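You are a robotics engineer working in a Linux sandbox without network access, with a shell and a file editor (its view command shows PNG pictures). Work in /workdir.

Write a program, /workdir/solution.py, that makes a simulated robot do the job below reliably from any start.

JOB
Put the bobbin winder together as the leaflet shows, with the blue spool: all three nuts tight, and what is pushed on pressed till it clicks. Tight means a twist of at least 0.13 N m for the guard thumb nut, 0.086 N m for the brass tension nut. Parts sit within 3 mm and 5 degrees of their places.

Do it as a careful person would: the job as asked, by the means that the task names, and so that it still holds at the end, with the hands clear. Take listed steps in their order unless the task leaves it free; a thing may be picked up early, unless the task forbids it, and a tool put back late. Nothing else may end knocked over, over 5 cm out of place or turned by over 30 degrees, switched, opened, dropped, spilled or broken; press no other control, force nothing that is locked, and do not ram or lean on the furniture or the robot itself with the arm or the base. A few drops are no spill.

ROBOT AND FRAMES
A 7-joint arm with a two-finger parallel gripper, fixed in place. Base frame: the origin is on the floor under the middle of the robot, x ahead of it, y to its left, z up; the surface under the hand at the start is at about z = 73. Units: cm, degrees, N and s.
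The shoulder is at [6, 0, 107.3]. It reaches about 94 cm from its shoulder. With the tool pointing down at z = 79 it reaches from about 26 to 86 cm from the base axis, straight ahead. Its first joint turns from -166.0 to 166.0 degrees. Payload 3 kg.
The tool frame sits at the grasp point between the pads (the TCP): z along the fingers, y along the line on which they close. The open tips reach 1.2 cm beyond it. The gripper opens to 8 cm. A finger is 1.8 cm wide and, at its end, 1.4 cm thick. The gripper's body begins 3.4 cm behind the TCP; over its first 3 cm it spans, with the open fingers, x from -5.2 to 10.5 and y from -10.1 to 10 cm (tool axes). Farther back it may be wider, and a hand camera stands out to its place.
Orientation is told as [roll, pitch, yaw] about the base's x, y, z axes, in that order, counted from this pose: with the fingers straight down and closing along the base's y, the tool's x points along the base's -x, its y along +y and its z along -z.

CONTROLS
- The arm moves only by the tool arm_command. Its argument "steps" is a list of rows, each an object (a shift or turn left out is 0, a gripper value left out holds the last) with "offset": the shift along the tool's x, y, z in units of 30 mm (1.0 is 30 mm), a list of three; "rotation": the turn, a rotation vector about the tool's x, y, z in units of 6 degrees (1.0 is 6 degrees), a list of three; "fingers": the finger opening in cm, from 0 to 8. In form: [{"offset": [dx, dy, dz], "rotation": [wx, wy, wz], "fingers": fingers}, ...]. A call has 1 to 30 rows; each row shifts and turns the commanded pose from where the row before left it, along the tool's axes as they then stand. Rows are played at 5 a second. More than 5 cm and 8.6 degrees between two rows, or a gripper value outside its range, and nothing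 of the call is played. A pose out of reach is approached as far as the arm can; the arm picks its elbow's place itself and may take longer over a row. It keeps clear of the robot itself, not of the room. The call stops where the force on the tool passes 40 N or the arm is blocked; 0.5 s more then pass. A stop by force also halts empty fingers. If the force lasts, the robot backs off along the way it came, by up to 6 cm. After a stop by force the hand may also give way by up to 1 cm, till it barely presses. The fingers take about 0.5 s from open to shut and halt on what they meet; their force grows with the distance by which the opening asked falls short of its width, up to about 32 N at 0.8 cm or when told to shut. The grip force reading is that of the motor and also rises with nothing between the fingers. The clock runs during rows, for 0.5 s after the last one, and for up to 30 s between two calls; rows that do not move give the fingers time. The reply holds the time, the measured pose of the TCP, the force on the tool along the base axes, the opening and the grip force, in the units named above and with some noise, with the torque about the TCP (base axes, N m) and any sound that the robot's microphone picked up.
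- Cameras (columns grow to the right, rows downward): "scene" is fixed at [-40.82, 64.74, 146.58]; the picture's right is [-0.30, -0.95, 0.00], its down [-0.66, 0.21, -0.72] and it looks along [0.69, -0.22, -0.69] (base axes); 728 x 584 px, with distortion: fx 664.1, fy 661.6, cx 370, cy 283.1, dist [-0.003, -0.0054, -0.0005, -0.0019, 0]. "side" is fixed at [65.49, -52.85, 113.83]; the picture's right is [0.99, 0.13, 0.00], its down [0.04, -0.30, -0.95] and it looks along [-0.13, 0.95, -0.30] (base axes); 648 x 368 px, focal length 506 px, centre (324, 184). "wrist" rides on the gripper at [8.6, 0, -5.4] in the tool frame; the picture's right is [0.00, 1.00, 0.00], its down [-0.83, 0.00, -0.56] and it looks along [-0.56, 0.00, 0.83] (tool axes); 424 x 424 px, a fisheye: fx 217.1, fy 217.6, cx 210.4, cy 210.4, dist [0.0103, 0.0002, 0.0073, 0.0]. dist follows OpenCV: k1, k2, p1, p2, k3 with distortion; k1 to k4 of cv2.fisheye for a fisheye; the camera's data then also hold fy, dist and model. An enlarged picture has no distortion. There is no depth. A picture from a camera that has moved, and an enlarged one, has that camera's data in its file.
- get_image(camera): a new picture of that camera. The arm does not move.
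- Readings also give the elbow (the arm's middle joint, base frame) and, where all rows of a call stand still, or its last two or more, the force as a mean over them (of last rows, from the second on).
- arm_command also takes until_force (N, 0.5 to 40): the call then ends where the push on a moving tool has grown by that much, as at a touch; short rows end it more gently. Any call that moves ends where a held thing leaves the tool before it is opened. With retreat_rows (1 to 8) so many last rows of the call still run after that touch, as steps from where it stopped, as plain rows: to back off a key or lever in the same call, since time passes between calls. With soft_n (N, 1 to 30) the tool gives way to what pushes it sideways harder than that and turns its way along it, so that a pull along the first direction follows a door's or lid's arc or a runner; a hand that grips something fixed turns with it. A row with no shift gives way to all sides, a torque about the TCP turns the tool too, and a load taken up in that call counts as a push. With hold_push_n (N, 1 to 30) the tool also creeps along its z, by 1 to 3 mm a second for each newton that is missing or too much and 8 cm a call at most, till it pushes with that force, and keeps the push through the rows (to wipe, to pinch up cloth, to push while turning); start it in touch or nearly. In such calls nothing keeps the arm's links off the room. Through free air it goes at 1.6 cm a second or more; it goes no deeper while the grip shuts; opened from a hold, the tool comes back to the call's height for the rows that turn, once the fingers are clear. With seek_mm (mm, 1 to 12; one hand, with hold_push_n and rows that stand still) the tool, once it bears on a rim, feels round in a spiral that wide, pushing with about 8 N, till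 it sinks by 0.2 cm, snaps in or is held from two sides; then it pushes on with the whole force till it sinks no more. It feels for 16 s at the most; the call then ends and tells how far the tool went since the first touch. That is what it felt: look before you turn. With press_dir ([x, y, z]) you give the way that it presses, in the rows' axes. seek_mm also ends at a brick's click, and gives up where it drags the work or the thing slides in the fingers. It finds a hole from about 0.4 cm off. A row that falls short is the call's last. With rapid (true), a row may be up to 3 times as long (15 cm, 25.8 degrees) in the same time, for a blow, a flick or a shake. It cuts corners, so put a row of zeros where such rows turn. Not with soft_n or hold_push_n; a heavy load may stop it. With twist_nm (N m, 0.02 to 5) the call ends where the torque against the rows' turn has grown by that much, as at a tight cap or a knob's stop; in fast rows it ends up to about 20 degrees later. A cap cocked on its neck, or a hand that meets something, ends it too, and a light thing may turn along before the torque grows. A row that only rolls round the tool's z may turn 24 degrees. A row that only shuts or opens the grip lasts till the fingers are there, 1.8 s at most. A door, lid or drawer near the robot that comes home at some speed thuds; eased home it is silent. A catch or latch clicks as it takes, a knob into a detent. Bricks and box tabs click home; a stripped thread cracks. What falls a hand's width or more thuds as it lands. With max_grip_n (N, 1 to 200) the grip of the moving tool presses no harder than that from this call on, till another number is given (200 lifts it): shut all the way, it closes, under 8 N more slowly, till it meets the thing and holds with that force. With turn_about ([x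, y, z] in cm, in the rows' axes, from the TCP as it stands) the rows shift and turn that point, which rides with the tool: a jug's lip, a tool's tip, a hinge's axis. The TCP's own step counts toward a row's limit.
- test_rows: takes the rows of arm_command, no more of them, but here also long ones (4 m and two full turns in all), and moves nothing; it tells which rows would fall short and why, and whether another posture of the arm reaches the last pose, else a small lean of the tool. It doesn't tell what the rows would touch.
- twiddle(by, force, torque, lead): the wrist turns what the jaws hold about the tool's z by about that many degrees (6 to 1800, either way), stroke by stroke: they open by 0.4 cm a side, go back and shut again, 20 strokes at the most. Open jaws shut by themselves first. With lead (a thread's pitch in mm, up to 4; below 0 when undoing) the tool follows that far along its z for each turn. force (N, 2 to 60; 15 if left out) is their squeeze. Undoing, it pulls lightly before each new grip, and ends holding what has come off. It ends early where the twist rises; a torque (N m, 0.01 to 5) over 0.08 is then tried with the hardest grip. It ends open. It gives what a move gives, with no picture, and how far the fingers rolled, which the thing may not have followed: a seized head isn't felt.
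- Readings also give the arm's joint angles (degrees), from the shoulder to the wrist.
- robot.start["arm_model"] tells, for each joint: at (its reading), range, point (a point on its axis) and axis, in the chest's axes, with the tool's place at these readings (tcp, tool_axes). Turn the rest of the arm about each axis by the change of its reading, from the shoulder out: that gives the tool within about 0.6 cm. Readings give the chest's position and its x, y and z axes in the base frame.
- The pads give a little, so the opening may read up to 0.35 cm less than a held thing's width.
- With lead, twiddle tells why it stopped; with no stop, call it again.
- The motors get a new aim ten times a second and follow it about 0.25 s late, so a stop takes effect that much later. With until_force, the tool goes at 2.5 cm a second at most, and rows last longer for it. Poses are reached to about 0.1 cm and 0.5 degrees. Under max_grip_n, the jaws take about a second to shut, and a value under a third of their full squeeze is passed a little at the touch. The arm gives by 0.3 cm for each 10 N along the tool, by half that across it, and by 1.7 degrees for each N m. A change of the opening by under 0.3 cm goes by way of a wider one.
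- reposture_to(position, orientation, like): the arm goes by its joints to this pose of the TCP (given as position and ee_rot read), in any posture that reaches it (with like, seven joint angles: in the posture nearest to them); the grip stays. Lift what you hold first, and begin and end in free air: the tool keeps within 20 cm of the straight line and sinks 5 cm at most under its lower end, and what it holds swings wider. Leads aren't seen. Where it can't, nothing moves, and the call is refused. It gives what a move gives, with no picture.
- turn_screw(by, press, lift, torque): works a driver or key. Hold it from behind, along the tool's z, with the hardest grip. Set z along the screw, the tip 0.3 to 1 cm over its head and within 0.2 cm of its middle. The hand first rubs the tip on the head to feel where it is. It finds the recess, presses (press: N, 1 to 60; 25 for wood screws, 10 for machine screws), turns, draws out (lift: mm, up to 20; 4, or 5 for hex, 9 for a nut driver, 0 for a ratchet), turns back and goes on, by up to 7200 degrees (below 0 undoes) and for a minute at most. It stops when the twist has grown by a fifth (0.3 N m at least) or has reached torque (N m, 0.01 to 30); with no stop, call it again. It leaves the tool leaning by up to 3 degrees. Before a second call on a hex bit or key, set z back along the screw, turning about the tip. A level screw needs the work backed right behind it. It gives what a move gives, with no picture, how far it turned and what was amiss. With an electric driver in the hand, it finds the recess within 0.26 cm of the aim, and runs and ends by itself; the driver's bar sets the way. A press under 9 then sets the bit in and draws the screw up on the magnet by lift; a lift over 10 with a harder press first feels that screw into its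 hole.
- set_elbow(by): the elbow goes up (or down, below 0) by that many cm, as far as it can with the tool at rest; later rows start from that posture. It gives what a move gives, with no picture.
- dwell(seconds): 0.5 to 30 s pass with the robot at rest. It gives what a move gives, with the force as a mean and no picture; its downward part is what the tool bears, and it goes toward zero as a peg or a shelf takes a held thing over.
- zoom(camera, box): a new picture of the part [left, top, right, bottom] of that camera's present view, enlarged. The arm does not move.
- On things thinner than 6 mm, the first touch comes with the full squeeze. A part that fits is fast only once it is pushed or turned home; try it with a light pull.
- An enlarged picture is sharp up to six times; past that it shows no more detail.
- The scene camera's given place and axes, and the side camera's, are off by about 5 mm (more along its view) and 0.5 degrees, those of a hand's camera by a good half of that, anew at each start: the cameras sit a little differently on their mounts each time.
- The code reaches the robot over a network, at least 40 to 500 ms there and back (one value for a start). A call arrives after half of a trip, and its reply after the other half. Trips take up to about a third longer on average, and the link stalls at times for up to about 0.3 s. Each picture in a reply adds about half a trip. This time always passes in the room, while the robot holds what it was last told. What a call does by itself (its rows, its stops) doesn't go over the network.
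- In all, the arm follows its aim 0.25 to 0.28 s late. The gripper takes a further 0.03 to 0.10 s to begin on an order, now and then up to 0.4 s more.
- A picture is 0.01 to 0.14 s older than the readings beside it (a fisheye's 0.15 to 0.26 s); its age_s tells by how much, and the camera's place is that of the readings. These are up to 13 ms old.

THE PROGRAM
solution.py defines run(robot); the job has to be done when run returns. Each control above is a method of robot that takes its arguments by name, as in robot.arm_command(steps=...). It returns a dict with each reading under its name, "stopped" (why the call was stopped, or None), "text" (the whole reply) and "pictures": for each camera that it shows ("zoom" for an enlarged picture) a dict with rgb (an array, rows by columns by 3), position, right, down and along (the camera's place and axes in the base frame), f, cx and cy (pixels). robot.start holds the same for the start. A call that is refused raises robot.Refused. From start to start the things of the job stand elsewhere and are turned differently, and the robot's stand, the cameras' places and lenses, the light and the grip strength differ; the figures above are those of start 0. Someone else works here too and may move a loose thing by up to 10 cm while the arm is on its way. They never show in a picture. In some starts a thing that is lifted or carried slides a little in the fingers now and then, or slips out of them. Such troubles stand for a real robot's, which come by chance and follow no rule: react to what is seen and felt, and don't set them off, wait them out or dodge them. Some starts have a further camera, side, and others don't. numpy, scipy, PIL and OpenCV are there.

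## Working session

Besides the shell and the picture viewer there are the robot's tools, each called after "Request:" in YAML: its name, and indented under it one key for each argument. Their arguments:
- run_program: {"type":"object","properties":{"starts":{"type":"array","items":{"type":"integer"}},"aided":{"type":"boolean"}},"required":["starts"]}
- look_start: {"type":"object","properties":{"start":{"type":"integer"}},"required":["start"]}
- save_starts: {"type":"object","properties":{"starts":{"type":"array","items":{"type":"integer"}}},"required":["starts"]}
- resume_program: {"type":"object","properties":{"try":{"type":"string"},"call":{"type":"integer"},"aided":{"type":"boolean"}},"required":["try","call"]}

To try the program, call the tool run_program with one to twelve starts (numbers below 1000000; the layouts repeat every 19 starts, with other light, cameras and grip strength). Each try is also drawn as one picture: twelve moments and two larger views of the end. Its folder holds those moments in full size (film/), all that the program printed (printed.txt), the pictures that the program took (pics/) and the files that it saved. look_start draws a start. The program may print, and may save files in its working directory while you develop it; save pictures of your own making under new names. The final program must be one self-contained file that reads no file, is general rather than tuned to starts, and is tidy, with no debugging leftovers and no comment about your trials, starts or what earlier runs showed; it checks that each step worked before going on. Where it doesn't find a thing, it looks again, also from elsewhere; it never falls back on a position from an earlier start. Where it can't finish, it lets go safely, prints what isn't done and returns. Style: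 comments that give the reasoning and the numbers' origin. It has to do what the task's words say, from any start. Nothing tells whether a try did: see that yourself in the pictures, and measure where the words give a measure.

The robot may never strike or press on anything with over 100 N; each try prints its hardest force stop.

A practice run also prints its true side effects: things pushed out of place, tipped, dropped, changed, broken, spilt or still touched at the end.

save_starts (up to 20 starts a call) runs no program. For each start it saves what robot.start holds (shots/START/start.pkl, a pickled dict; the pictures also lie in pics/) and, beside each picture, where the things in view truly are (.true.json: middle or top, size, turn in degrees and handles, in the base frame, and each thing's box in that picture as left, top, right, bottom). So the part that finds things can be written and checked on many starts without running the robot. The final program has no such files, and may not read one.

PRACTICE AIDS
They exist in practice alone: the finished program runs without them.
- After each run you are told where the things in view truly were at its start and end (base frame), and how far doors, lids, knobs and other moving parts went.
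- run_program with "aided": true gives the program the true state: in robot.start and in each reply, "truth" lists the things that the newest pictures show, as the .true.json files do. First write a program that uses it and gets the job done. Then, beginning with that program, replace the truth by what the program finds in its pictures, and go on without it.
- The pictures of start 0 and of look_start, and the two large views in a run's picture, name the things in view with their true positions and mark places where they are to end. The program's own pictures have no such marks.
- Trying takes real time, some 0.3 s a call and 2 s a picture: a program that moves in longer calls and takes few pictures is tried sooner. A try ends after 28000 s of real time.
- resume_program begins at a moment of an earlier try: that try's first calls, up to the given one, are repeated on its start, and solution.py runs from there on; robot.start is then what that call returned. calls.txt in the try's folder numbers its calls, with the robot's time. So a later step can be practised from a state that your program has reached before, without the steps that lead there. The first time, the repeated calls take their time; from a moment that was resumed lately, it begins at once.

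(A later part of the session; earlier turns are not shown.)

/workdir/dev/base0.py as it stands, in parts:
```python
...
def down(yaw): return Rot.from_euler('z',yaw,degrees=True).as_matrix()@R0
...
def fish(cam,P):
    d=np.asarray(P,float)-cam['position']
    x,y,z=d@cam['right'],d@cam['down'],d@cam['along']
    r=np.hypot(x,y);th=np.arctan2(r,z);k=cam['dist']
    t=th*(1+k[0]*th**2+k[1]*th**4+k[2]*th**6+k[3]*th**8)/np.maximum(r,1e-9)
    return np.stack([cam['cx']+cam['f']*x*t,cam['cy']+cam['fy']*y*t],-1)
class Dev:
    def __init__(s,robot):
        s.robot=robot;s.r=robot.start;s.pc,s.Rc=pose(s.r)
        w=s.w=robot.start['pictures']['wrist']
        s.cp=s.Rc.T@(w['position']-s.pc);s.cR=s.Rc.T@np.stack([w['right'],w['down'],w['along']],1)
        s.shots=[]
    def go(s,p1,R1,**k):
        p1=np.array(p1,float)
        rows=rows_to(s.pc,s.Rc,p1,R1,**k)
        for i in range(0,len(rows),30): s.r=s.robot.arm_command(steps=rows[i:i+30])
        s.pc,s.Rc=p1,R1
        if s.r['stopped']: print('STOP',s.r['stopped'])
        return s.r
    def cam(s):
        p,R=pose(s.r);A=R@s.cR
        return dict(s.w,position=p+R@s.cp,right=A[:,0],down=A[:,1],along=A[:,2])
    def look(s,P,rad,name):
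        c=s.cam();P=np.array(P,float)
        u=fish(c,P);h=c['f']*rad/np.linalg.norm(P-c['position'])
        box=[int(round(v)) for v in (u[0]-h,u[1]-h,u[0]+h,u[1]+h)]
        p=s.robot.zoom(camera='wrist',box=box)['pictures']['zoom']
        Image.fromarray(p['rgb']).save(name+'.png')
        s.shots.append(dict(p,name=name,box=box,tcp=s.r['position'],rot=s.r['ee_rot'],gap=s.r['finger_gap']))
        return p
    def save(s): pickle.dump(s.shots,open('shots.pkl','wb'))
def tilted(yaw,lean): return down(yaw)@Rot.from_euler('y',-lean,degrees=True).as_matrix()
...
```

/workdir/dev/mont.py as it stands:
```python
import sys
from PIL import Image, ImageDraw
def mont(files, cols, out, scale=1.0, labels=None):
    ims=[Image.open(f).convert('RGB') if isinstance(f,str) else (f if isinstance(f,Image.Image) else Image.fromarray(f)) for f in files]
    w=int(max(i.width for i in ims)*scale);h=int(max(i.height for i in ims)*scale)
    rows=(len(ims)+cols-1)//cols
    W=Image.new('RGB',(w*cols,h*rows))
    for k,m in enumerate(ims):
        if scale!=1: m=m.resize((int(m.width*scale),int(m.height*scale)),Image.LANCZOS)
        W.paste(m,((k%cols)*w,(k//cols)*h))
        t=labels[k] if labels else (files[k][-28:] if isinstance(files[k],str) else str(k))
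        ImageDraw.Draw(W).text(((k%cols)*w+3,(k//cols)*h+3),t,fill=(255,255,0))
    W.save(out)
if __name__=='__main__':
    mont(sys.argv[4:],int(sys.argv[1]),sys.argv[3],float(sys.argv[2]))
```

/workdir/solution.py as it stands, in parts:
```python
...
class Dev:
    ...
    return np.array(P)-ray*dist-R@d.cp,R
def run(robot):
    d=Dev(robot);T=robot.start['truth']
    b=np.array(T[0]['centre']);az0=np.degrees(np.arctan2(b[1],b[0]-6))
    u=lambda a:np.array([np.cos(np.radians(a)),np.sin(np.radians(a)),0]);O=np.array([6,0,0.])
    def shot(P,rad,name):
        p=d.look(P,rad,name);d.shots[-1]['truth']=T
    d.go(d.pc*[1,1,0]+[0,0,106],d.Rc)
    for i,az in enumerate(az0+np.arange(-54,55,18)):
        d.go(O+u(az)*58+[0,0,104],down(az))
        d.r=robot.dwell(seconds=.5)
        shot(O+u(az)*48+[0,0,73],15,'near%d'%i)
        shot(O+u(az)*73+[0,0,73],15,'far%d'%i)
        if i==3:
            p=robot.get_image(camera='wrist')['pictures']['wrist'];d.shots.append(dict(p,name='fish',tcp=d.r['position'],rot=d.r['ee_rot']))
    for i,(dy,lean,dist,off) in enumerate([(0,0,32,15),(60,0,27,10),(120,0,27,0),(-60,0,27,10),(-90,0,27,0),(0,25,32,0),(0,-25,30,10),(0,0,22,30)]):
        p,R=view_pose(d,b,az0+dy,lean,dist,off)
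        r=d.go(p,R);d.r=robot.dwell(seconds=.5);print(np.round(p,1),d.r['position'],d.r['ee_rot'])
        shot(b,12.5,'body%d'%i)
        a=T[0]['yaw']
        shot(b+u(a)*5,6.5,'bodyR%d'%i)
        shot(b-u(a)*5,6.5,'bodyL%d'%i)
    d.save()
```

Request:
run_program:
  starts: [0,2,12,16]
  aided: true

```text
start 0: the program crashed; ended at 7 s after 4 calls; force stops 0; side effects: none; picture: runs/006_start0/film.png
truly, at the start (base frame, cm): bobbin winder body middle [46.3, 46.0, 77.1], turned -31.0 degrees; drive wheel middle [83.7, 14.5, 74.9], turned -79.0 degrees; wheel guard middle [76.4, 40.1, 74.7], turned -144.0 degrees; tension disc middle [24.0, 56.0, 74.8], turned -49.0 degrees; tension disc middle [20.1, 60.5, 74.8], turned -49.0 degrees; tension spring middle [3.2, 78.7, 73.7], turned -179.0 degrees; felt pad middle [24.6, 69.8, 74.8], turned -49.0 degrees; tall blue spool middle [32.1, 54.5, 74.7], turned -138.0 degrees; motor pulley middle [50.7, 21.1, 73.6], turned 162.0 degrees; guard thumb nut middle [62.2, 37.4, 74.4], turned -87.0 degrees; guard thumb nut middle [62.8, 18.8, 74.4], turned -62.0 degrees; empty bobbin middle [76.0, 20.4, 74.3], turned 70.0 degrees; speed knob middle [48.4, 25.3, 73.9], turned -116.0 degrees; thread guide post middle [58.0, 13.6, 75.4], turned 7.0 degrees; brass tension nut middle [11.3, 63.1, 74.0], turned -176.0 degrees; spool pin middle [30.5, 63.0, 78.6], turned -49.0 degrees
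truly, at the end (base frame, cm): bobbin winder body middle [46.3, 46.0, 77.1], turned -31.0 degrees; drive wheel middle [83.7, 14.5, 74.9], turned -79.0 degrees; wheel guard middle [76.4, 40.1, 74.7], turned -144.0 degrees; tension disc middle [24.0, 56.0, 74.8], turned -49.0 degrees; tension disc middle [20.1, 60.5, 74.8], turned -49.0 degrees; tension spring middle [3.2, 78.7, 73.7], turned -179.0 degrees; felt pad middle [24.6, 69.8, 74.8], turned -49.0 degrees; tall blue spool middle [32.1, 54.5, 74.7], turned -138.0 degrees; motor pulley middle [50.7, 21.1, 73.6], turned 162.0 degrees; guard thumb nut middle [62.2, 37.4, 74.4], turned -87.0 degrees; guard thumb nut middle [62.8, 18.8, 74.4], turned -62.0 degrees; empty bobbin middle [76.0, 20.4, 74.3], turned 70.0 degrees; speed knob middle [48.4, 25.3, 73.9], turned -116.0 degrees; thread guide post middle [58.0, 13.6, 75.4], turned 7.0 degrees; brass tension nut middle [11.3, 63.1, 74.0], turned -176.0 degrees; spool pin middle [30.5, 63.0, 78.6], turned -49.0 degrees
Traceback (most recent call last):
  File "solution.py", line 63, in run
    shot(O+u(az)*48+[0,0,73],15,'near%d'%i)
    ~~~~^^^^^^^^^^^^^^^^^^^^^^^^^^^^^^^^^^^
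  File "solution.py", line 58, in shot
    p=d.look(P,rad,name);d.shots[-1]['truth']=T
  File "solution.py", line 43, in look
    p=s.robot.zoom(camera='wrist',box=box)['pictures']['zoom']
      ~~~~~~~~~~~~^^^^^^^^^^^^^^^^^^^^^^^^
Refused: -18 is not a number from 0 to 424

start 2: the program crashed; ended at 7 s after 4 calls; force stops 0; side effects: none; picture: runs/006_start2/film.png
truly, at the start (base frame, cm): bobbin winder body middle [37.0, 32.8, 77.1], turned -130.0 degrees; drive wheel middle [68.7, 30.2, 75.4], turned -53.0 degrees; wheel guard middle [57.0, 25.0, 74.7], turned 13.0 degrees; tension disc middle [14.4, 46.2, 74.8], turned -45.0 degrees; tension disc middle [10.1, 50.4, 74.8], turned -45.0 degrees; tension spring middle [25.0, 40.6, 73.7], turned 123.0 degrees; felt pad middle [14.0, 60.0, 74.8], turned -45.0 degrees; tall blue spool middle [9.4, 81.8, 75.6], turned 129.0 degrees; motor pulley middle [56.9, 1.4, 74.4], turned 173.0 degrees; guard thumb nut middle [79.7, 28.4, 73.6], turned 173.0 degrees; guard thumb nut middle [43.6, 55.1, 73.6], turned -69.0 degrees; empty bobbin middle [59.8, 39.6, 73.5], turned 76.0 degrees; speed knob middle [52.3, 6.2, 74.7], turned 143.0 degrees; thread guide post middle [69.7, 21.4, 74.4], turned -30.0 degrees; brass tension nut middle [30.3, 62.2, 74.4], turned 70.0 degrees; spool pin middle [20.4, 53.6, 78.6], turned -45.0 degrees
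truly, at the end (base frame, cm): bobbin winder body middle [37.0, 32.8, 77.1], turned -130.0 degrees; drive wheel middle [68.7, 30.2, 75.4], turned -53.0 degrees; wheel guard middle [57.0, 25.0, 74.7], turned 13.0 degrees; tension disc middle [14.4, 46.2, 74.8], turned -45.0 degrees; tension disc middle [10.1, 50.4, 74.8], turned -45.0 degrees; tension spring middle [25.0, 40.6, 73.7], turned 123.0 degrees; felt pad middle [14.0, 60.0, 74.8], turned -45.0 degrees; tall blue spool middle [9.4, 81.8, 75.6], turned 129.0 degrees; motor pulley middle [56.9, 1.4, 74.4], turned 173.0 degrees; guard thumb nut middle [79.7, 28.4, 73.6], turned 173.0 degrees; guard thumb nut middle [43.6, 55.1, 73.6], turned -69.0 degrees; empty bobbin middle [59.8, 39.6, 73.5], turned 76.0 degrees; speed knob middle [52.3, 6.2, 74.7], turned 143.0 degrees; thread guide post middle [69.7, 21.4, 74.4], turned -30.0 degrees; brass tension nut middle [30.3, 62.2, 74.4], turned 70.0 degrees; spool pin middle [20.4, 53.6, 78.6], turned -45.0 degrees
Traceback (most recent call last):
  File "solution.py", line 63, in run
    shot(O+u(az)*48+[0,0,73],15,'near%d'%i)
    ~~~~^^^^^^^^^^^^^^^^^^^^^^^^^^^^^^^^^^^
  File "solution.py", line 58, in shot
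    p=d.look(P,rad,name);d.shots[-1]['truth']=T
  File "solution.py", line 43, in look
    p=s.robot.zoom(camera='wrist',box=box)['pictures']['zoom']
      ~~~~~~~~~~~~^^^^^^^^^^^^^^^^^^^^^^^^
Refused: -18 is not a number from 0 to 424

start 12: the program crashed; ended at 5 s after 4 calls; force stops 0; side effects: none; picture: runs/006_start12/film.png
truly, at the start (base frame, cm): bobbin winder body middle [38.1, 40.2, 77.1], turned 158.0 degrees; drive wheel middle [71.0, 3.3, 74.9], turned -47.0 degrees; wheel guard middle [46.3, 11.1, 74.7], turned -14.0 degrees; tension disc middle [14.4, 46.2, 74.8], turned -45.0 degrees; tension disc middle [10.1, 50.4, 74.8], turned -45.0 degrees; tension spring middle [0.3, 54.9, 74.5], turned -50.0 degrees; felt pad middle [14.0, 60.0, 74.8], turned -45.0 degrees; tall blue spool middle [-7.3, 64.2, 75.6], turned -163.0 degrees; motor pulley middle [66.9, -1.4, 73.6], turned -14.0 degrees; guard thumb nut middle [83.0, 12.6, 73.6], turned -87.0 degrees; guard thumb nut middle [53.3, 24.5, 74.4], turned 99.0 degrees; empty bobbin middle [66.5, 10.5, 74.3], turned -99.0 degrees; speed knob middle [70.4, 21.6, 74.7], turned 18.0 degrees; thread guide post middle [65.2, 17.1, 74.4], turned -179.0 degrees; brass tension nut middle [0.6, 62.6, 74.4], turned 5.0 degrees; spool pin middle [20.4, 53.6, 78.6], turned -45.0 degrees
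truly, at the end (base frame, cm): bobbin winder body middle [38.1, 40.2, 77.1], turned 158.0 degrees; drive wheel middle [71.0, 3.3, 74.9], turned -47.0 degrees; wheel guard middle [46.3, 11.1, 74.7], turned -14.0 degrees; tension disc middle [14.4, 46.2, 74.8], turned -45.0 degrees; tension disc middle [10.1, 50.4, 74.8], turned -45.0 degrees; tension spring middle [0.3, 54.9, 74.5], turned -50.0 degrees; felt pad middle [14.0, 60.0, 74.8], turned -45.0 degrees; tall blue spool middle [-7.3, 64.2, 75.6], turned -163.0 degrees; motor pulley middle [66.9, -1.4, 73.6], turned -14.0 degrees; guard thumb nut middle [83.0, 12.6, 73.6], turned -87.0 degrees; guard thumb nut middle [53.3, 24.5, 74.4], turned 99.0 degrees; empty bobbin middle [66.5, 10.5, 74.3], turned -99.0 degrees; speed knob middle [70.4, 21.6, 74.7], turned 18.0 degrees; thread guide post middle [65.2, 17.1, 74.4], turned -179.0 degrees; brass tension nut middle [0.6, 62.6, 74.4], turned 5.0 degrees; spool pin middle [20.4, 53.6, 78.6], turned -45.0 degrees
Traceback (most recent call last):
  File "solution.py", line 63, in run
    shot(O+u(az)*48+[0,0,73],15,'near%d'%i)
    ~~~~^^^^^^^^^^^^^^^^^^^^^^^^^^^^^^^^^^^
  File "solution.py", line 58, in shot
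    p=d.look(P,rad,name);d.shots[-1]['truth']=T
  File "solution.py", line 43, in look
    p=s.robot.zoom(camera='wrist',box=box)['pictures']['zoom']
      ~~~~~~~~~~~~^^^^^^^^^^^^^^^^^^^^^^^^
Refused: -20 is not a number from 0 to 424

start 16: the program crashed; ended at 6 s after 4 calls; force stops 0; side effects: none; picture: runs/006_start16/film.png
truly, at the start (base frame, cm): bobbin winder body middle [32.4, 46.9, 77.1], turned -54.0 degrees; drive wheel middle [61.3, 15.2, 75.7], turned -165.0 degrees; wheel guard middle [56.4, 30.7, 74.7], turned 26.0 degrees; tension disc middle [5.4, 52.2, 74.8], turned -46.0 degrees; tension disc middle [1.2, 56.5, 74.8], turned -46.0 degrees; tension spring middle [10.6, 54.2, 74.5], turned 149.0 degrees; felt pad middle [5.2, 66.0, 74.8], turned -46.0 degrees; tall blue spool middle [12.7, 47.0, 75.6], turned 102.0 degrees; motor pulley middle [20.2, 36.1, 73.6], turned 142.0 degrees; guard thumb nut middle [77.3, 23.2, 73.6], turned 143.0 degrees; guard thumb nut middle [47.2, 3.5, 73.6], turned -106.0 degrees; empty bobbin middle [27.9, 31.9, 73.5], turned 28.0 degrees; speed knob middle [41.4, 20.7, 74.7], turned -49.0 degrees; thread guide post middle [47.2, 17.7, 74.4], turned 111.0 degrees; brass tension nut middle [16.2, 43.0, 73.6], turned 42.0 degrees; spool pin middle [11.5, 59.6, 78.6], turned -46.0 degrees
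truly, at the end (base frame, cm): bobbin winder body middle [32.4, 46.9, 77.1], turned -54.0 degrees; drive wheel middle [61.3, 15.2, 75.7], turned -165.0 degrees; wheel guard middle [56.4, 30.7, 74.7], turned 26.0 degrees; tension disc middle [5.4, 52.2, 74.8], turned -46.0 degrees; tension disc middle [1.2, 56.5, 74.8], turned -46.0 degrees; tension spring middle [10.6, 54.2, 74.5], turned 149.0 degrees; felt pad middle [5.2, 66.0, 74.8], turned -46.0 degrees; tall blue spool middle [12.7, 47.0, 75.6], turned 102.0 degrees; motor pulley middle [20.2, 36.1, 73.6], turned 142.0 degrees; guard thumb nut middle [77.3, 23.2, 73.6], turned 143.0 degrees; guard thumb nut middle [47.2, 3.5, 73.6], turned -106.0 degrees; empty bobbin middle [27.9, 31.9, 73.5], turned 28.0 degrees; speed knob middle [41.4, 20.7, 74.7], turned -49.0 degrees; thread guide post middle [47.2, 17.7, 74.4], turned 111.0 degrees; brass tension nut middle [16.2, 43.0, 73.6], turned 42.0 degrees; spool pin middle [11.5, 59.6, 78.6], turned -46.0 degrees
Traceback (most recent call last):
  File "solution.py", line 63, in run
    shot(O+u(az)*48+[0,0,73],15,'near%d'%i)
    ~~~~^^^^^^^^^^^^^^^^^^^^^^^^^^^^^^^^^^^
  File "solution.py", line 58, in shot
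    p=d.look(P,rad,name);d.shots[-1]['truth']=T
  File "solution.py", line 43, in look
    p=s.robot.zoom(camera='wrist',box=box)['pictures']['zoom']
      ~~~~~~~~~~~~^^^^^^^^^^^^^^^^^^^^^^^^
Refused: -17 is not a number from 0 to 424
```

```bash
cd /workdir; ls -ld --time-style=full-iso runs/*/shots.pkl runs/*/solution.py | tail -9; d=$(ls -d runs/* | tail -4 | head -1); cat $d/printed.txt | cut -c1-300; python3 dev/mont.py 5 .9 /tmp/a.png $d/near*.png $d/far*.png $d/body[0-5].png
```

```text
-rw-r--r-- 1 agent agent     2890 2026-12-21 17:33:15.057658036 +0000 runs/003_start0/solution.py
-rw-r--r-- 1 agent agent 16194195 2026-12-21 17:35:36.648301112 +0000 runs/004_start12/shots.pkl
-rw-r--r-- 1 agent agent     3158 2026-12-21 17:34:37.795875250 +0000 runs/004_start12/solution.py
-rw-r--r-- 1 agent agent  1431833 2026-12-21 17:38:57.722487079 +0000 runs/005_start0/shots.pkl
-rw-r--r-- 1 agent agent     4146 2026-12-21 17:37:51.967034072 +0000 runs/005_start0/solution.py
-rw-r--r-- 1 agent agent     3711 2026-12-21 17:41:01.706108466 +0000 runs/006_start0/solution.py
-rw-r--r-- 1 agent agent     3711 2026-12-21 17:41:03.754237698 +0000 runs/006_start12/solution.py
-rw-r--r-- 1 agent agent     3711 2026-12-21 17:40:53.131851530 +0000 runs/006_start16/solution.py
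-rw-r--r-- 1 agent agent     3711 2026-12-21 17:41:03.781172616 +0000 runs/006_start2/solution.py
Traceback (most recent call last):
  File "solution.py", line 63, in run
    shot(O+u(az)*48+[0,0,73],15,'near%d'%i)
    ~~~~^^^^^^^^^^^^^^^^^^^^^^^^^^^^^^^^^^^
  File "solution.py", line 58, in shot
    p=d.look(P,rad,name);d.shots[-1]['truth']=T
  File "solution.py", line 43, in look
    p=s.robot.zoom(camera='wrist',box=box)['pictures']['zoom']
      ~~~~~~~~~~~~^^^^^^^^^^^^^^^^^^^^^^^^
Refused: -18 is not a number from 0 to 424Traceback (most recent call last):
  File "/workdir/dev/mont.py", line 15, in <module>
    mont(sys.argv[4:],int(sys.argv[1]),sys.argv[3],float(sys.argv[2]))
    ~~~~^^^^^^^^^^^^^^^^^^^^^^^^^^^^^^^^^^^^^^^^^^^^^^^^^^^^^^^^^^^^^^
  File "/workdir/dev/mont.py", line 4, in mont
    ims=[Image.open(f).convert('RGB') if isinstance(f,str) else (f if isinstance(f,Image.Image) else Image.fromarray(f)) for f in files]
         ~~~~~~~~~~^^^
    fp = builtins.open(filename, "rb")
FileNotFoundError: [Errno 2] No such file or directory: 'runs/006_start0/near*.png'
```

View /tmp/a.png

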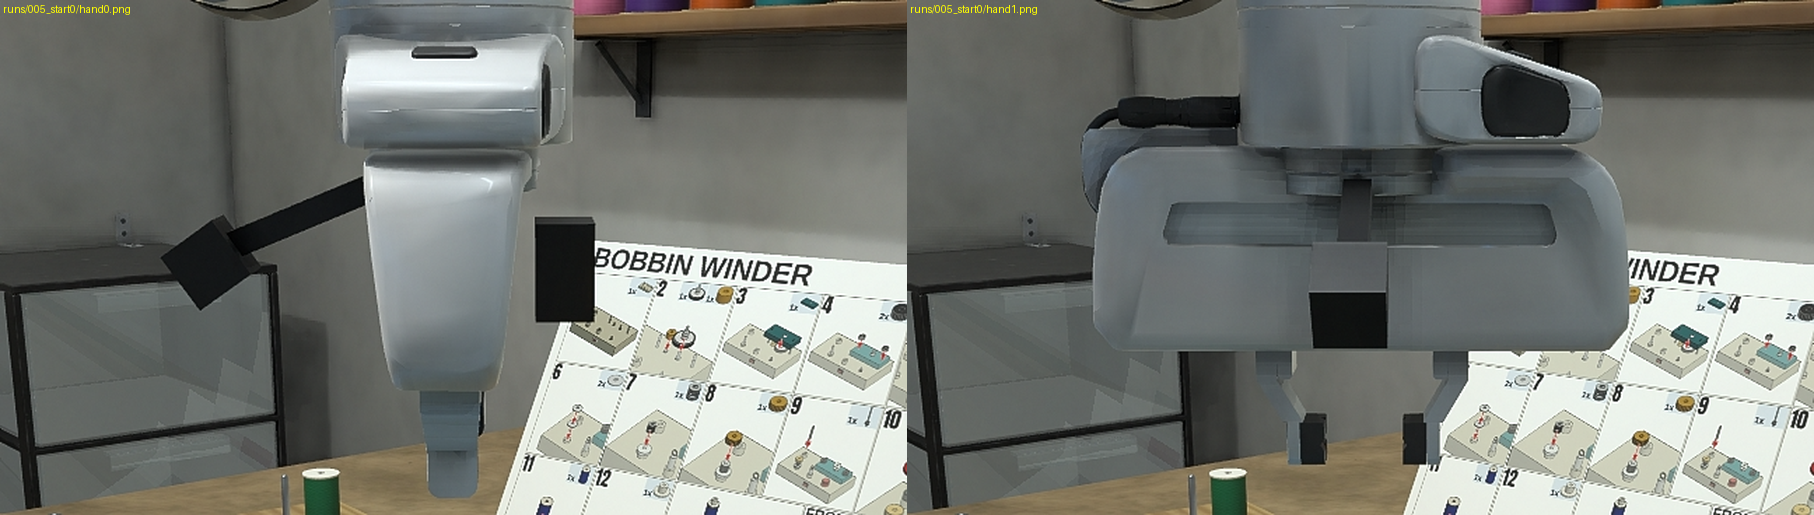

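```bash
cd /workdir; python3 - <<'E'
s=open('dev/base0.py').read()
s=s.replace("""        u=fish(c,P);h=c['f']*rad/np.linalg.norm(P-c['position'])
        box=[int(round(v)) for v in (u[0]-h,u[1]-h,u[0]+h,u[1]+h)]
""","""        v=P-c['position'];z=v@c['along'];h=rad/z
        q=np.array([v@c['right'],v@c['down']])/z+h*np.array([[-1,0],[0,-1],[1,0],[0,1]])
        u=fish(c,c['position']+c['along']+q[:,:1]*c['right']+q[:,1:]*c['down'])
        box=[int(np.clip(round(v),0,424)) for v in (u[0,0],u[1,1],u[2,0],u[3,1])]
""")
s=s.replace("class Dev:","def print(*a):\n    with open('log.txt','a') as f: f.write(' '.join(map(str,a))+'\\n')\nclass Dev:")
open('dev/base0.py','w').write(s)
t=open('solution.py').read();t=t[t.index('def run(robot)'):]
t=t.replace("""        d.go(O+u(az)*58+[0,0,104],down(az))
        d.r=robot.dwell(seconds=.5)
        shot(O+u(az)*48+[0,0,73],15,'near%d'%i)
        shot(O+u(az)*73+[0,0,73],15,'far%d'%i)
""","""        d.go(O+u(az)*58+[0,0,106],tilted(az,-15))
        d.r=robot.dwell(seconds=.5)
        shot(O+u(az)*49+[0,0,73],15,'near%d'%i)
        shot(O+u(az)*74+[0,0,73],18,'far%d'%i)
""")
open('solution.py','w').write(s+t)
E
```

```text
(no output)
```

Request:
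run_program:
  starts: [0,2,16]
  aided: true

```text
start 0: the program ran to its end; ended at 84 s after 70 calls; force stops 0; side effects: none; picture: runs/007_start0/film.png
truly, at the start (base frame, cm): bobbin winder body middle [46.3, 46.0, 77.1], turned -31.0 degrees; drive wheel middle [83.7, 14.5, 74.9], turned -79.0 degrees; wheel guard middle [76.4, 40.1, 74.7], turned -144.0 degrees; tension disc middle [24.0, 56.0, 74.8], turned -49.0 degrees; tension disc middle [20.1, 60.5, 74.8], turned -49.0 degrees; tension spring middle [3.2, 78.7, 73.7], turned -179.0 degrees; felt pad middle [24.6, 69.8, 74.8], turned -49.0 degrees; tall blue spool middle [32.1, 54.5, 74.7], turned -138.0 degrees; motor pulley middle [50.7, 21.1, 73.6], turned 162.0 degrees; guard thumb nut middle [62.2, 37.4, 74.4], turned -87.0 degrees; guard thumb nut middle [62.8, 18.8, 74.4], turned -62.0 degrees; empty bobbin middle [76.0, 20.4, 74.3], turned 70.0 degrees; speed knob middle [48.4, 25.3, 73.9], turned -116.0 degrees; thread guide post middle [58.0, 13.6, 75.4], turned 7.0 degrees; brass tension nut middle [11.3, 63.1, 74.0], turned -176.0 degrees; spool pin middle [30.5, 63.0, 78.6], turned -49.0 degrees
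truly, at the end (base frame, cm): bobbin winder body middle [46.3, 46.0, 77.1], turned -31.0 degrees; drive wheel middle [83.7, 14.5, 74.9], turned -79.0 degrees; wheel guard middle [76.4, 40.1, 74.7], turned -144.0 degrees; tension disc middle [24.0, 56.0, 74.8], turned -49.0 degrees; tension disc middle [20.1, 60.5, 74.8], turned -49.0 degrees; tension spring middle [3.2, 78.7, 73.7], turned -179.0 degrees; felt pad middle [24.6, 69.8, 74.8], turned -49.0 degrees; tall blue spool middle [32.1, 54.5, 74.7], turned -138.0 degrees; motor pulley middle [50.7, 21.1, 73.6], turned 162.0 degrees; guard thumb nut middle [62.2, 37.4, 74.4], turned -87.0 degrees; guard thumb nut middle [62.8, 18.8, 74.4], turned -62.0 degrees; empty bobbin middle [76.0, 20.4, 74.3], turned 70.0 degrees; speed knob middle [48.4, 25.3, 73.9], turned -116.0 degrees; thread guide post middle [58.0, 13.6, 75.4], turned 7.0 degrees; brass tension nut middle [11.3, 63.1, 74.0], turned -176.0 degrees; spool pin middle [30.5, 63.0, 78.6], turned -49.0 degrees

start 2: the program ran to its end; ended at 71 s after 70 calls; force stops 0; side effects: none; picture: runs/007_start2/film.png
truly, at the start (base frame, cm): bobbin winder body middle [37.0, 32.8, 77.1], turned -130.0 degrees; drive wheel middle [68.7, 30.2, 75.4], turned -53.0 degrees; wheel guard middle [57.0, 25.0, 74.7], turned 13.0 degrees; tension disc middle [14.4, 46.2, 74.8], turned -45.0 degrees; tension disc middle [10.1, 50.4, 74.8], turned -45.0 degrees; tension spring middle [25.0, 40.6, 73.7], turned 123.0 degrees; felt pad middle [14.0, 60.0, 74.8], turned -45.0 degrees; tall blue spool middle [9.4, 81.8, 75.6], turned 129.0 degrees; motor pulley middle [56.9, 1.4, 74.4], turned 173.0 degrees; guard thumb nut middle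 [79.7, 28.4, 73.6], turned 173.0 degrees; guard thumb nut middle [43.6, 55.1, 73.6], turned -69.0 degrees; empty bobbin middle [59.8, 39.6, 73.5], turned 76.0 degrees; speed knob middle [52.3, 6.2, 74.7], turned 143.0 degrees; thread guide post middle [69.7, 21.4, 74.4], turned -30.0 degrees; brass tension nut middle [30.3, 62.2, 74.4], turned 70.0 degrees; spool pin middle [20.4, 53.6, 78.6], turned -45.0 degrees
truly, at the end (base frame, cm): bobbin winder body middle [37.0, 32.8, 77.1], turned -130.0 degrees; drive wheel middle [68.7, 30.2, 75.4], turned -53.0 degrees; wheel guard middle [57.0, 25.0, 74.7], turned 13.0 degrees; tension disc middle [14.4, 46.2, 74.8], turned -45.0 degrees; tension disc middle [10.1, 50.4, 74.8], turned -45.0 degrees; tension spring middle [25.0, 40.6, 73.7], turned 123.0 degrees; felt pad middle [14.0, 60.0, 74.8], turned -45.0 degrees; tall blue spool middle [9.4, 81.8, 75.6], turned 129.0 degrees; motor pulley middle [56.9, 1.4, 74.4], turned 173.0 degrees; guard thumb nut middle [79.7, 28.4, 73.6], turned 173.0 degrees; guard thumb nut middle [43.6, 55.1, 73.6], turned -69.0 degrees; empty bobbin middle [59.8, 39.6, 73.5], turned 76.0 degrees; speed knob middle [52.3, 6.2, 74.7], turned 143.0 degrees; thread guide post middle [69.7, 21.4, 74.4], turned -30.0 degrees; brass tension nut middle [30.3, 62.2, 74.4], turned 70.0 degrees; spool pin middle [20.4, 53.6, 78.6], turned -45.0 degrees

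start 16: the program ran to its end; ended at 78 s after 70 calls; force stops 0; side effects: none; picture: runs/007_start16/film.png
truly, at the start (base frame, cm): bobbin winder body middle [32.4, 46.9, 77.1], turned -54.0 degrees; drive wheel middle [61.3, 15.2, 75.7], turned -165.0 degrees; wheel guard middle [56.4, 30.7, 74.7], turned 26.0 degrees; tension disc middle [5.4, 52.2, 74.8], turned -46.0 degrees; tension disc middle [1.2, 56.5, 74.8], turned -46.0 degrees; tension spring middle [10.6, 54.2, 74.5], turned 149.0 degrees; felt pad middle [5.2, 66.0, 74.8], turned -46.0 degrees; tall blue spool middle [12.7, 47.0, 75.6], turned 102.0 degrees; motor pulley middle [20.2, 36.1, 73.6], turned 142.0 degrees; guard thumb nut middle [77.3, 23.2, 73.6], turned 143.0 degrees; guard thumb nut middle [47.2, 3.5, 73.6], turned -106.0 degrees; empty bobbin middle [27.9, 31.9, 73.5], turned 28.0 degrees; speed knob middle [41.4, 20.7, 74.7], turned -49.0 degrees; thread guide post middle [47.2, 17.7, 74.4], turned 111.0 degrees; brass tension nut middle [16.2, 43.0, 73.6], turned 42.0 degrees; spool pin middle [11.5, 59.6, 78.6], turned -46.0 degrees
truly, at the end (base frame, cm): bobbin winder body middle [32.4, 46.9, 77.1], turned -54.0 degrees; drive wheel middle [61.3, 15.2, 75.7], turned -165.0 degrees; wheel guard middle [56.4, 30.7, 74.7], turned 26.0 degrees; tension disc middle [5.4, 52.2, 74.8], turned -46.0 degrees; tension disc middle [1.2, 56.5, 74.8], turned -46.0 degrees; tension spring middle [10.6, 54.2, 74.5], turned 149.0 degrees; felt pad middle [5.2, 66.0, 74.8], turned -46.0 degrees; tall blue spool middle [12.7, 47.0, 75.6], turned 102.0 degrees; motor pulley middle [20.2, 36.1, 73.6], turned 142.0 degrees; guard thumb nut middle [77.3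, 23.2, 73.6], turned 143.0 degrees; guard thumb nut middle [47.2, 3.5, 73.6], turned -106.0 degrees; empty bobbin middle [27.9, 31.9, 73.5], turned 28.0 degrees; speed knob middle [41.4, 20.7, 74.7], turned -49.0 degrees; thread guide post middle [47.2, 17.7, 74.4], turned 111.0 degrees; brass tension nut middle [16.2, 43.0, 73.6], turned 42.0 degrees; spool pin middle [11.5, 59.6, 78.6], turned -46.0 degrees
```

```bash
cd /workdir; ls -ld --time-style=full-iso runs/007*/shots.pkl runs/007*/solution.py ; d=runs/007_start0; cat $d/log.txt | cut -c1-300; python3 dev/mont.py 5 .9 /tmp/a.png $d/near*.png $d/far*.png $d/body[0-5].png
```

```text
-rw-r--r-- 1 agent agent 21053060 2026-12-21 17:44:36.168320407 +0000 runs/007_start0/shots.pkl
-rw-r--r-- 1 agent agent     3970 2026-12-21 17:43:08.070488262 +0000 runs/007_start0/solution.py
-rw-r--r-- 1 agent agent 21053056 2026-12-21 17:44:28.620320137 +0000 runs/007_start16/shots.pkl
-rw-r--r-- 1 agent agent     3970 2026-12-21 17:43:00.018868163 +0000 runs/007_start16/solution.py
-rw-r--r-- 1 agent agent 21053055 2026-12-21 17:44:36.828320430 +0000 runs/007_start2/shots.pkl
-rw-r--r-- 1 agent agent     3970 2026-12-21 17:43:13.609146312 +0000 runs/007_start2/solution.py
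[ 45.   44.6 101.9] [45.01, 44.61, 101.97] [0.1, -0.1, 48.8]
[47.1 43.6 96.3] [47.12, 43.68, 96.33] [0.2, -0.2, 108.7]
[52.8 44.7 94. ] [52.83, 44.68, 93.9] [-0.1, -0.1, 168.7]
[43.9 46.5 96.3] [46.35, 46.01, 95.59] [0.0, 0.2, -60.4]
[41.4 50.4 94. ] [47.63, 50.43, 93.29] [0.0, 0.1, -90.6]
[34.8 33.  92.2] [39.25, 47.49, 92.47] [5.5, -11.8, -48.7]
[50.2 50.5 98.5] [39.33, 47.33, 92.42] [5.3, -11.3, -48.7]
[50.9 51.3 93.6] [42.03, 44.6, 89.12] [6.4, -36.2, -51.5]
```

View /tmp/a.png

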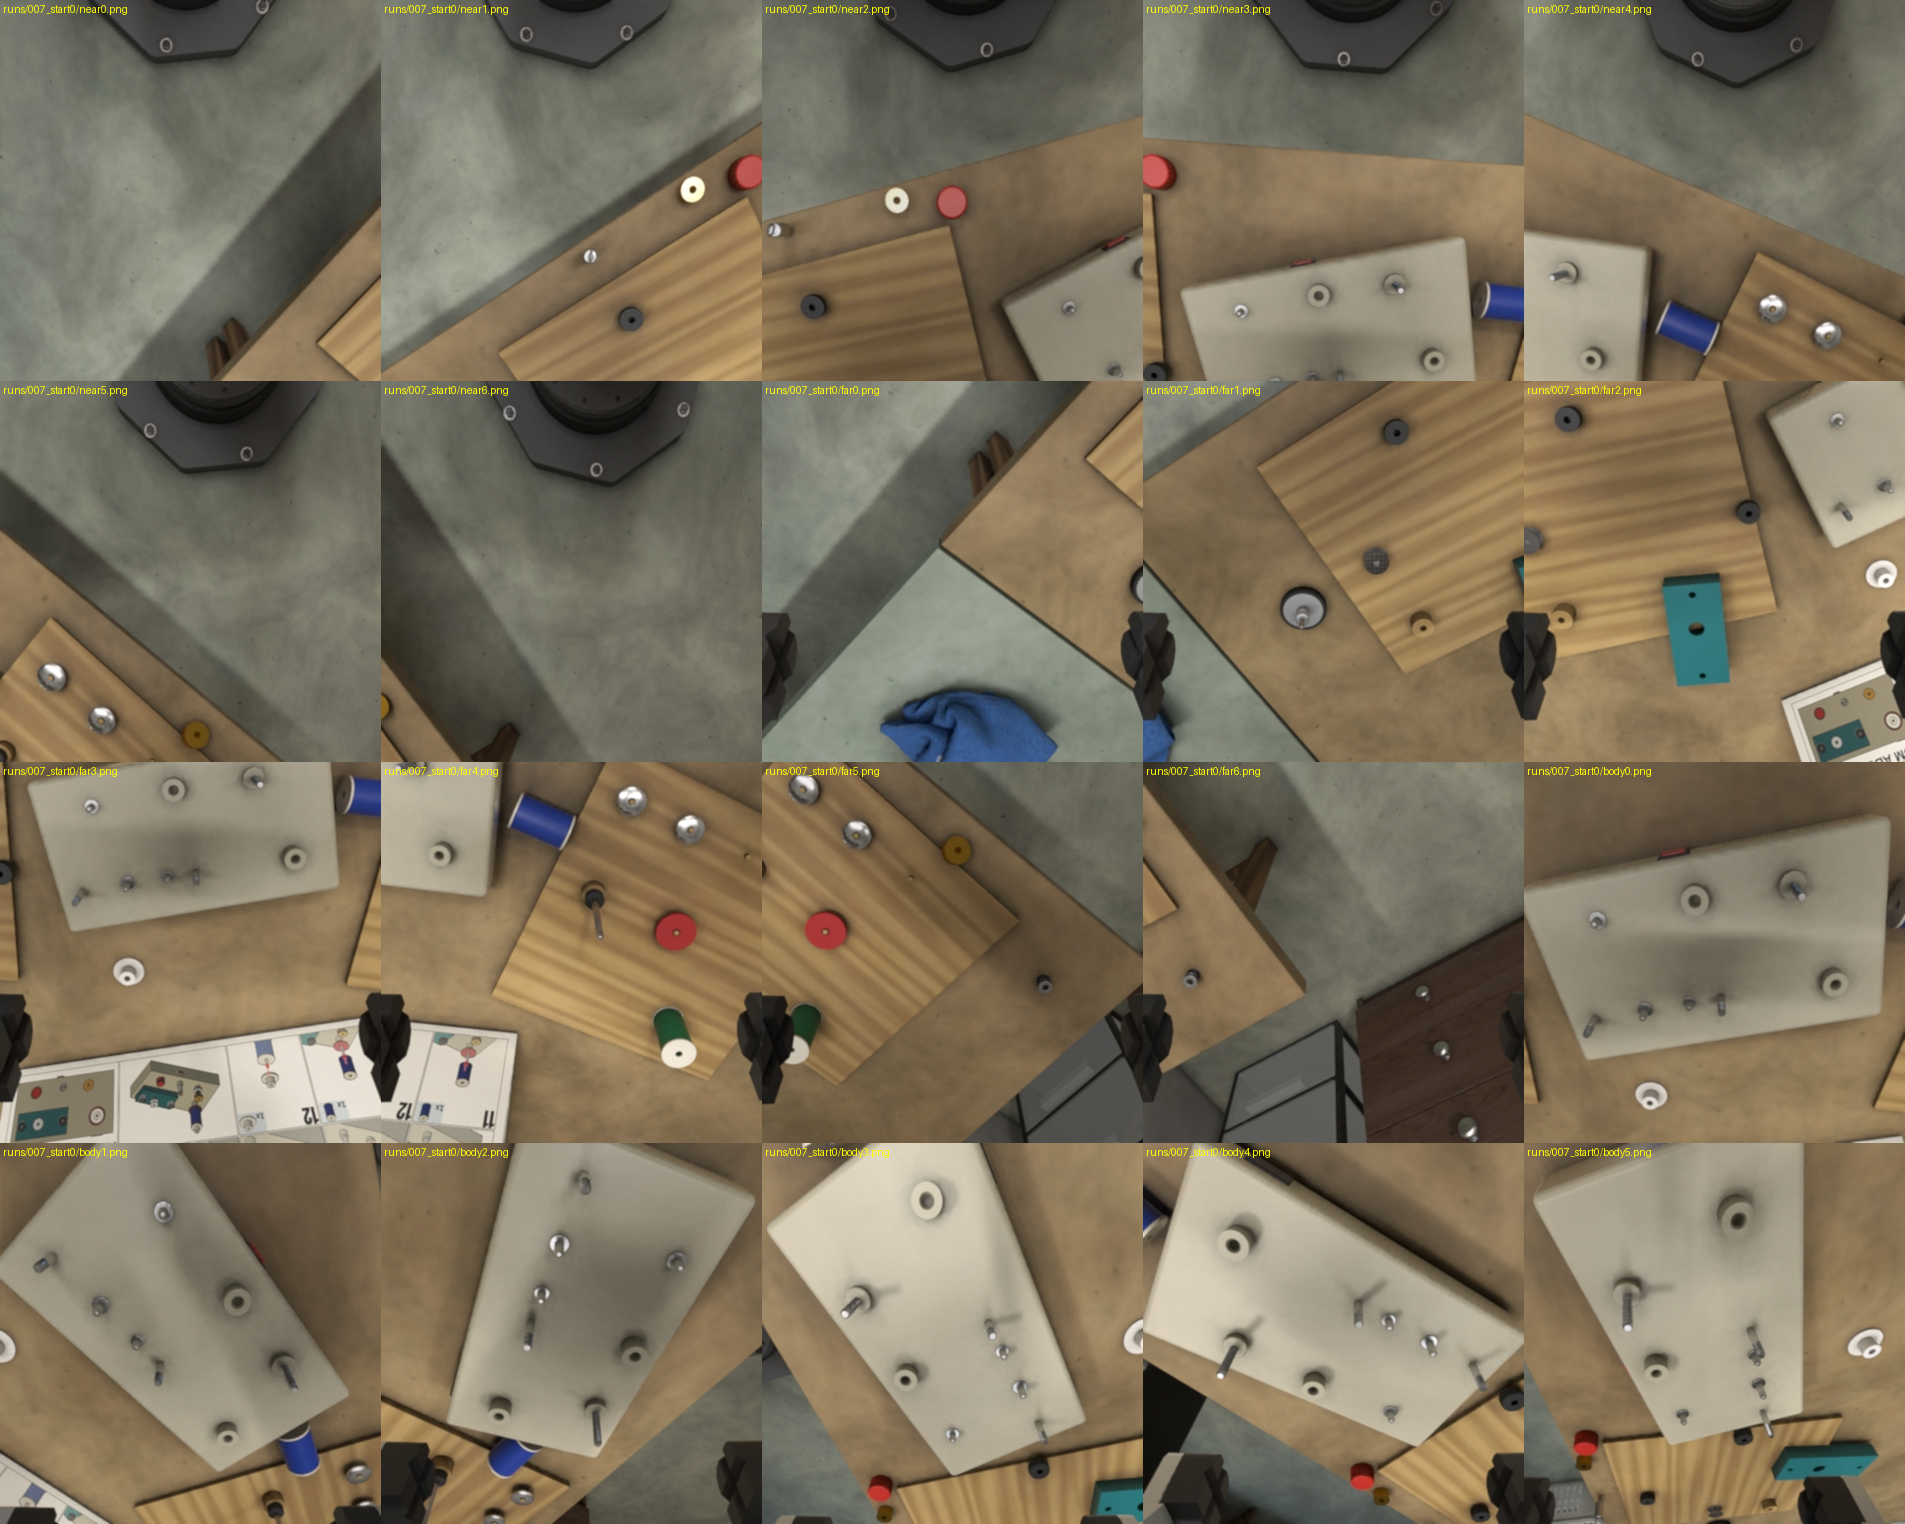

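```bash
cd /workdir; cat > /tmp/r.py <<'E'
import sys;sys.path.insert(0,'dev')
from base0 import *
import cv2
from mont import mont
S={s['name']:s for s in pickle.load(open('runs/007_start2/shots.pkl','rb'))}
b=np.array([37.0,32.8,0]);a=np.radians(-130);ex=np.array([np.cos(a),np.sin(a),0]);ey=np.array([-np.sin(a),np.cos(a),0])
def rect(s,z,k=36):
    X,Y=np.meshgrid(np.arange(-13*k,13*k)/k,-np.arange(-8*k,8*k)/k)
    P=b+X[...,None]*ex+Y[...,None]*ey+[0,0,z]-s['position']
    w=P@s['along']
    im=cv2.remap(s['rgb'],(s['cx']+s['f']*(P@s['right'])/w).astype('f4'),(s['cy']+s['f']*(P@s['down'])/w).astype('f4'),cv2.INTER_CUBIC)
    return im
out=[]
for i in (0,1):
    L,R=rect(S['bodyL%d'%i],77),rect(S['bodyR%d'%i],77)
    im=np.where(L.sum(2,keepdims=True)>0,L,R).copy()
    for x in range(-12,13):
        for y in range(-7,8): cv2.circle(im,((x+13)*36,(8-y)*36),1,(255,0,0) if x%5 or y%5 else (0,255,255),-1)
    out.append(im)
out+= [cv2.resize(S[n]['rgb'],(576,576)) for n in('bodyL2','bodyR2')]
mont(out,2,'/tmp/a.png')
E
python3 /tmp/r.py
```

```text
(no output)
```

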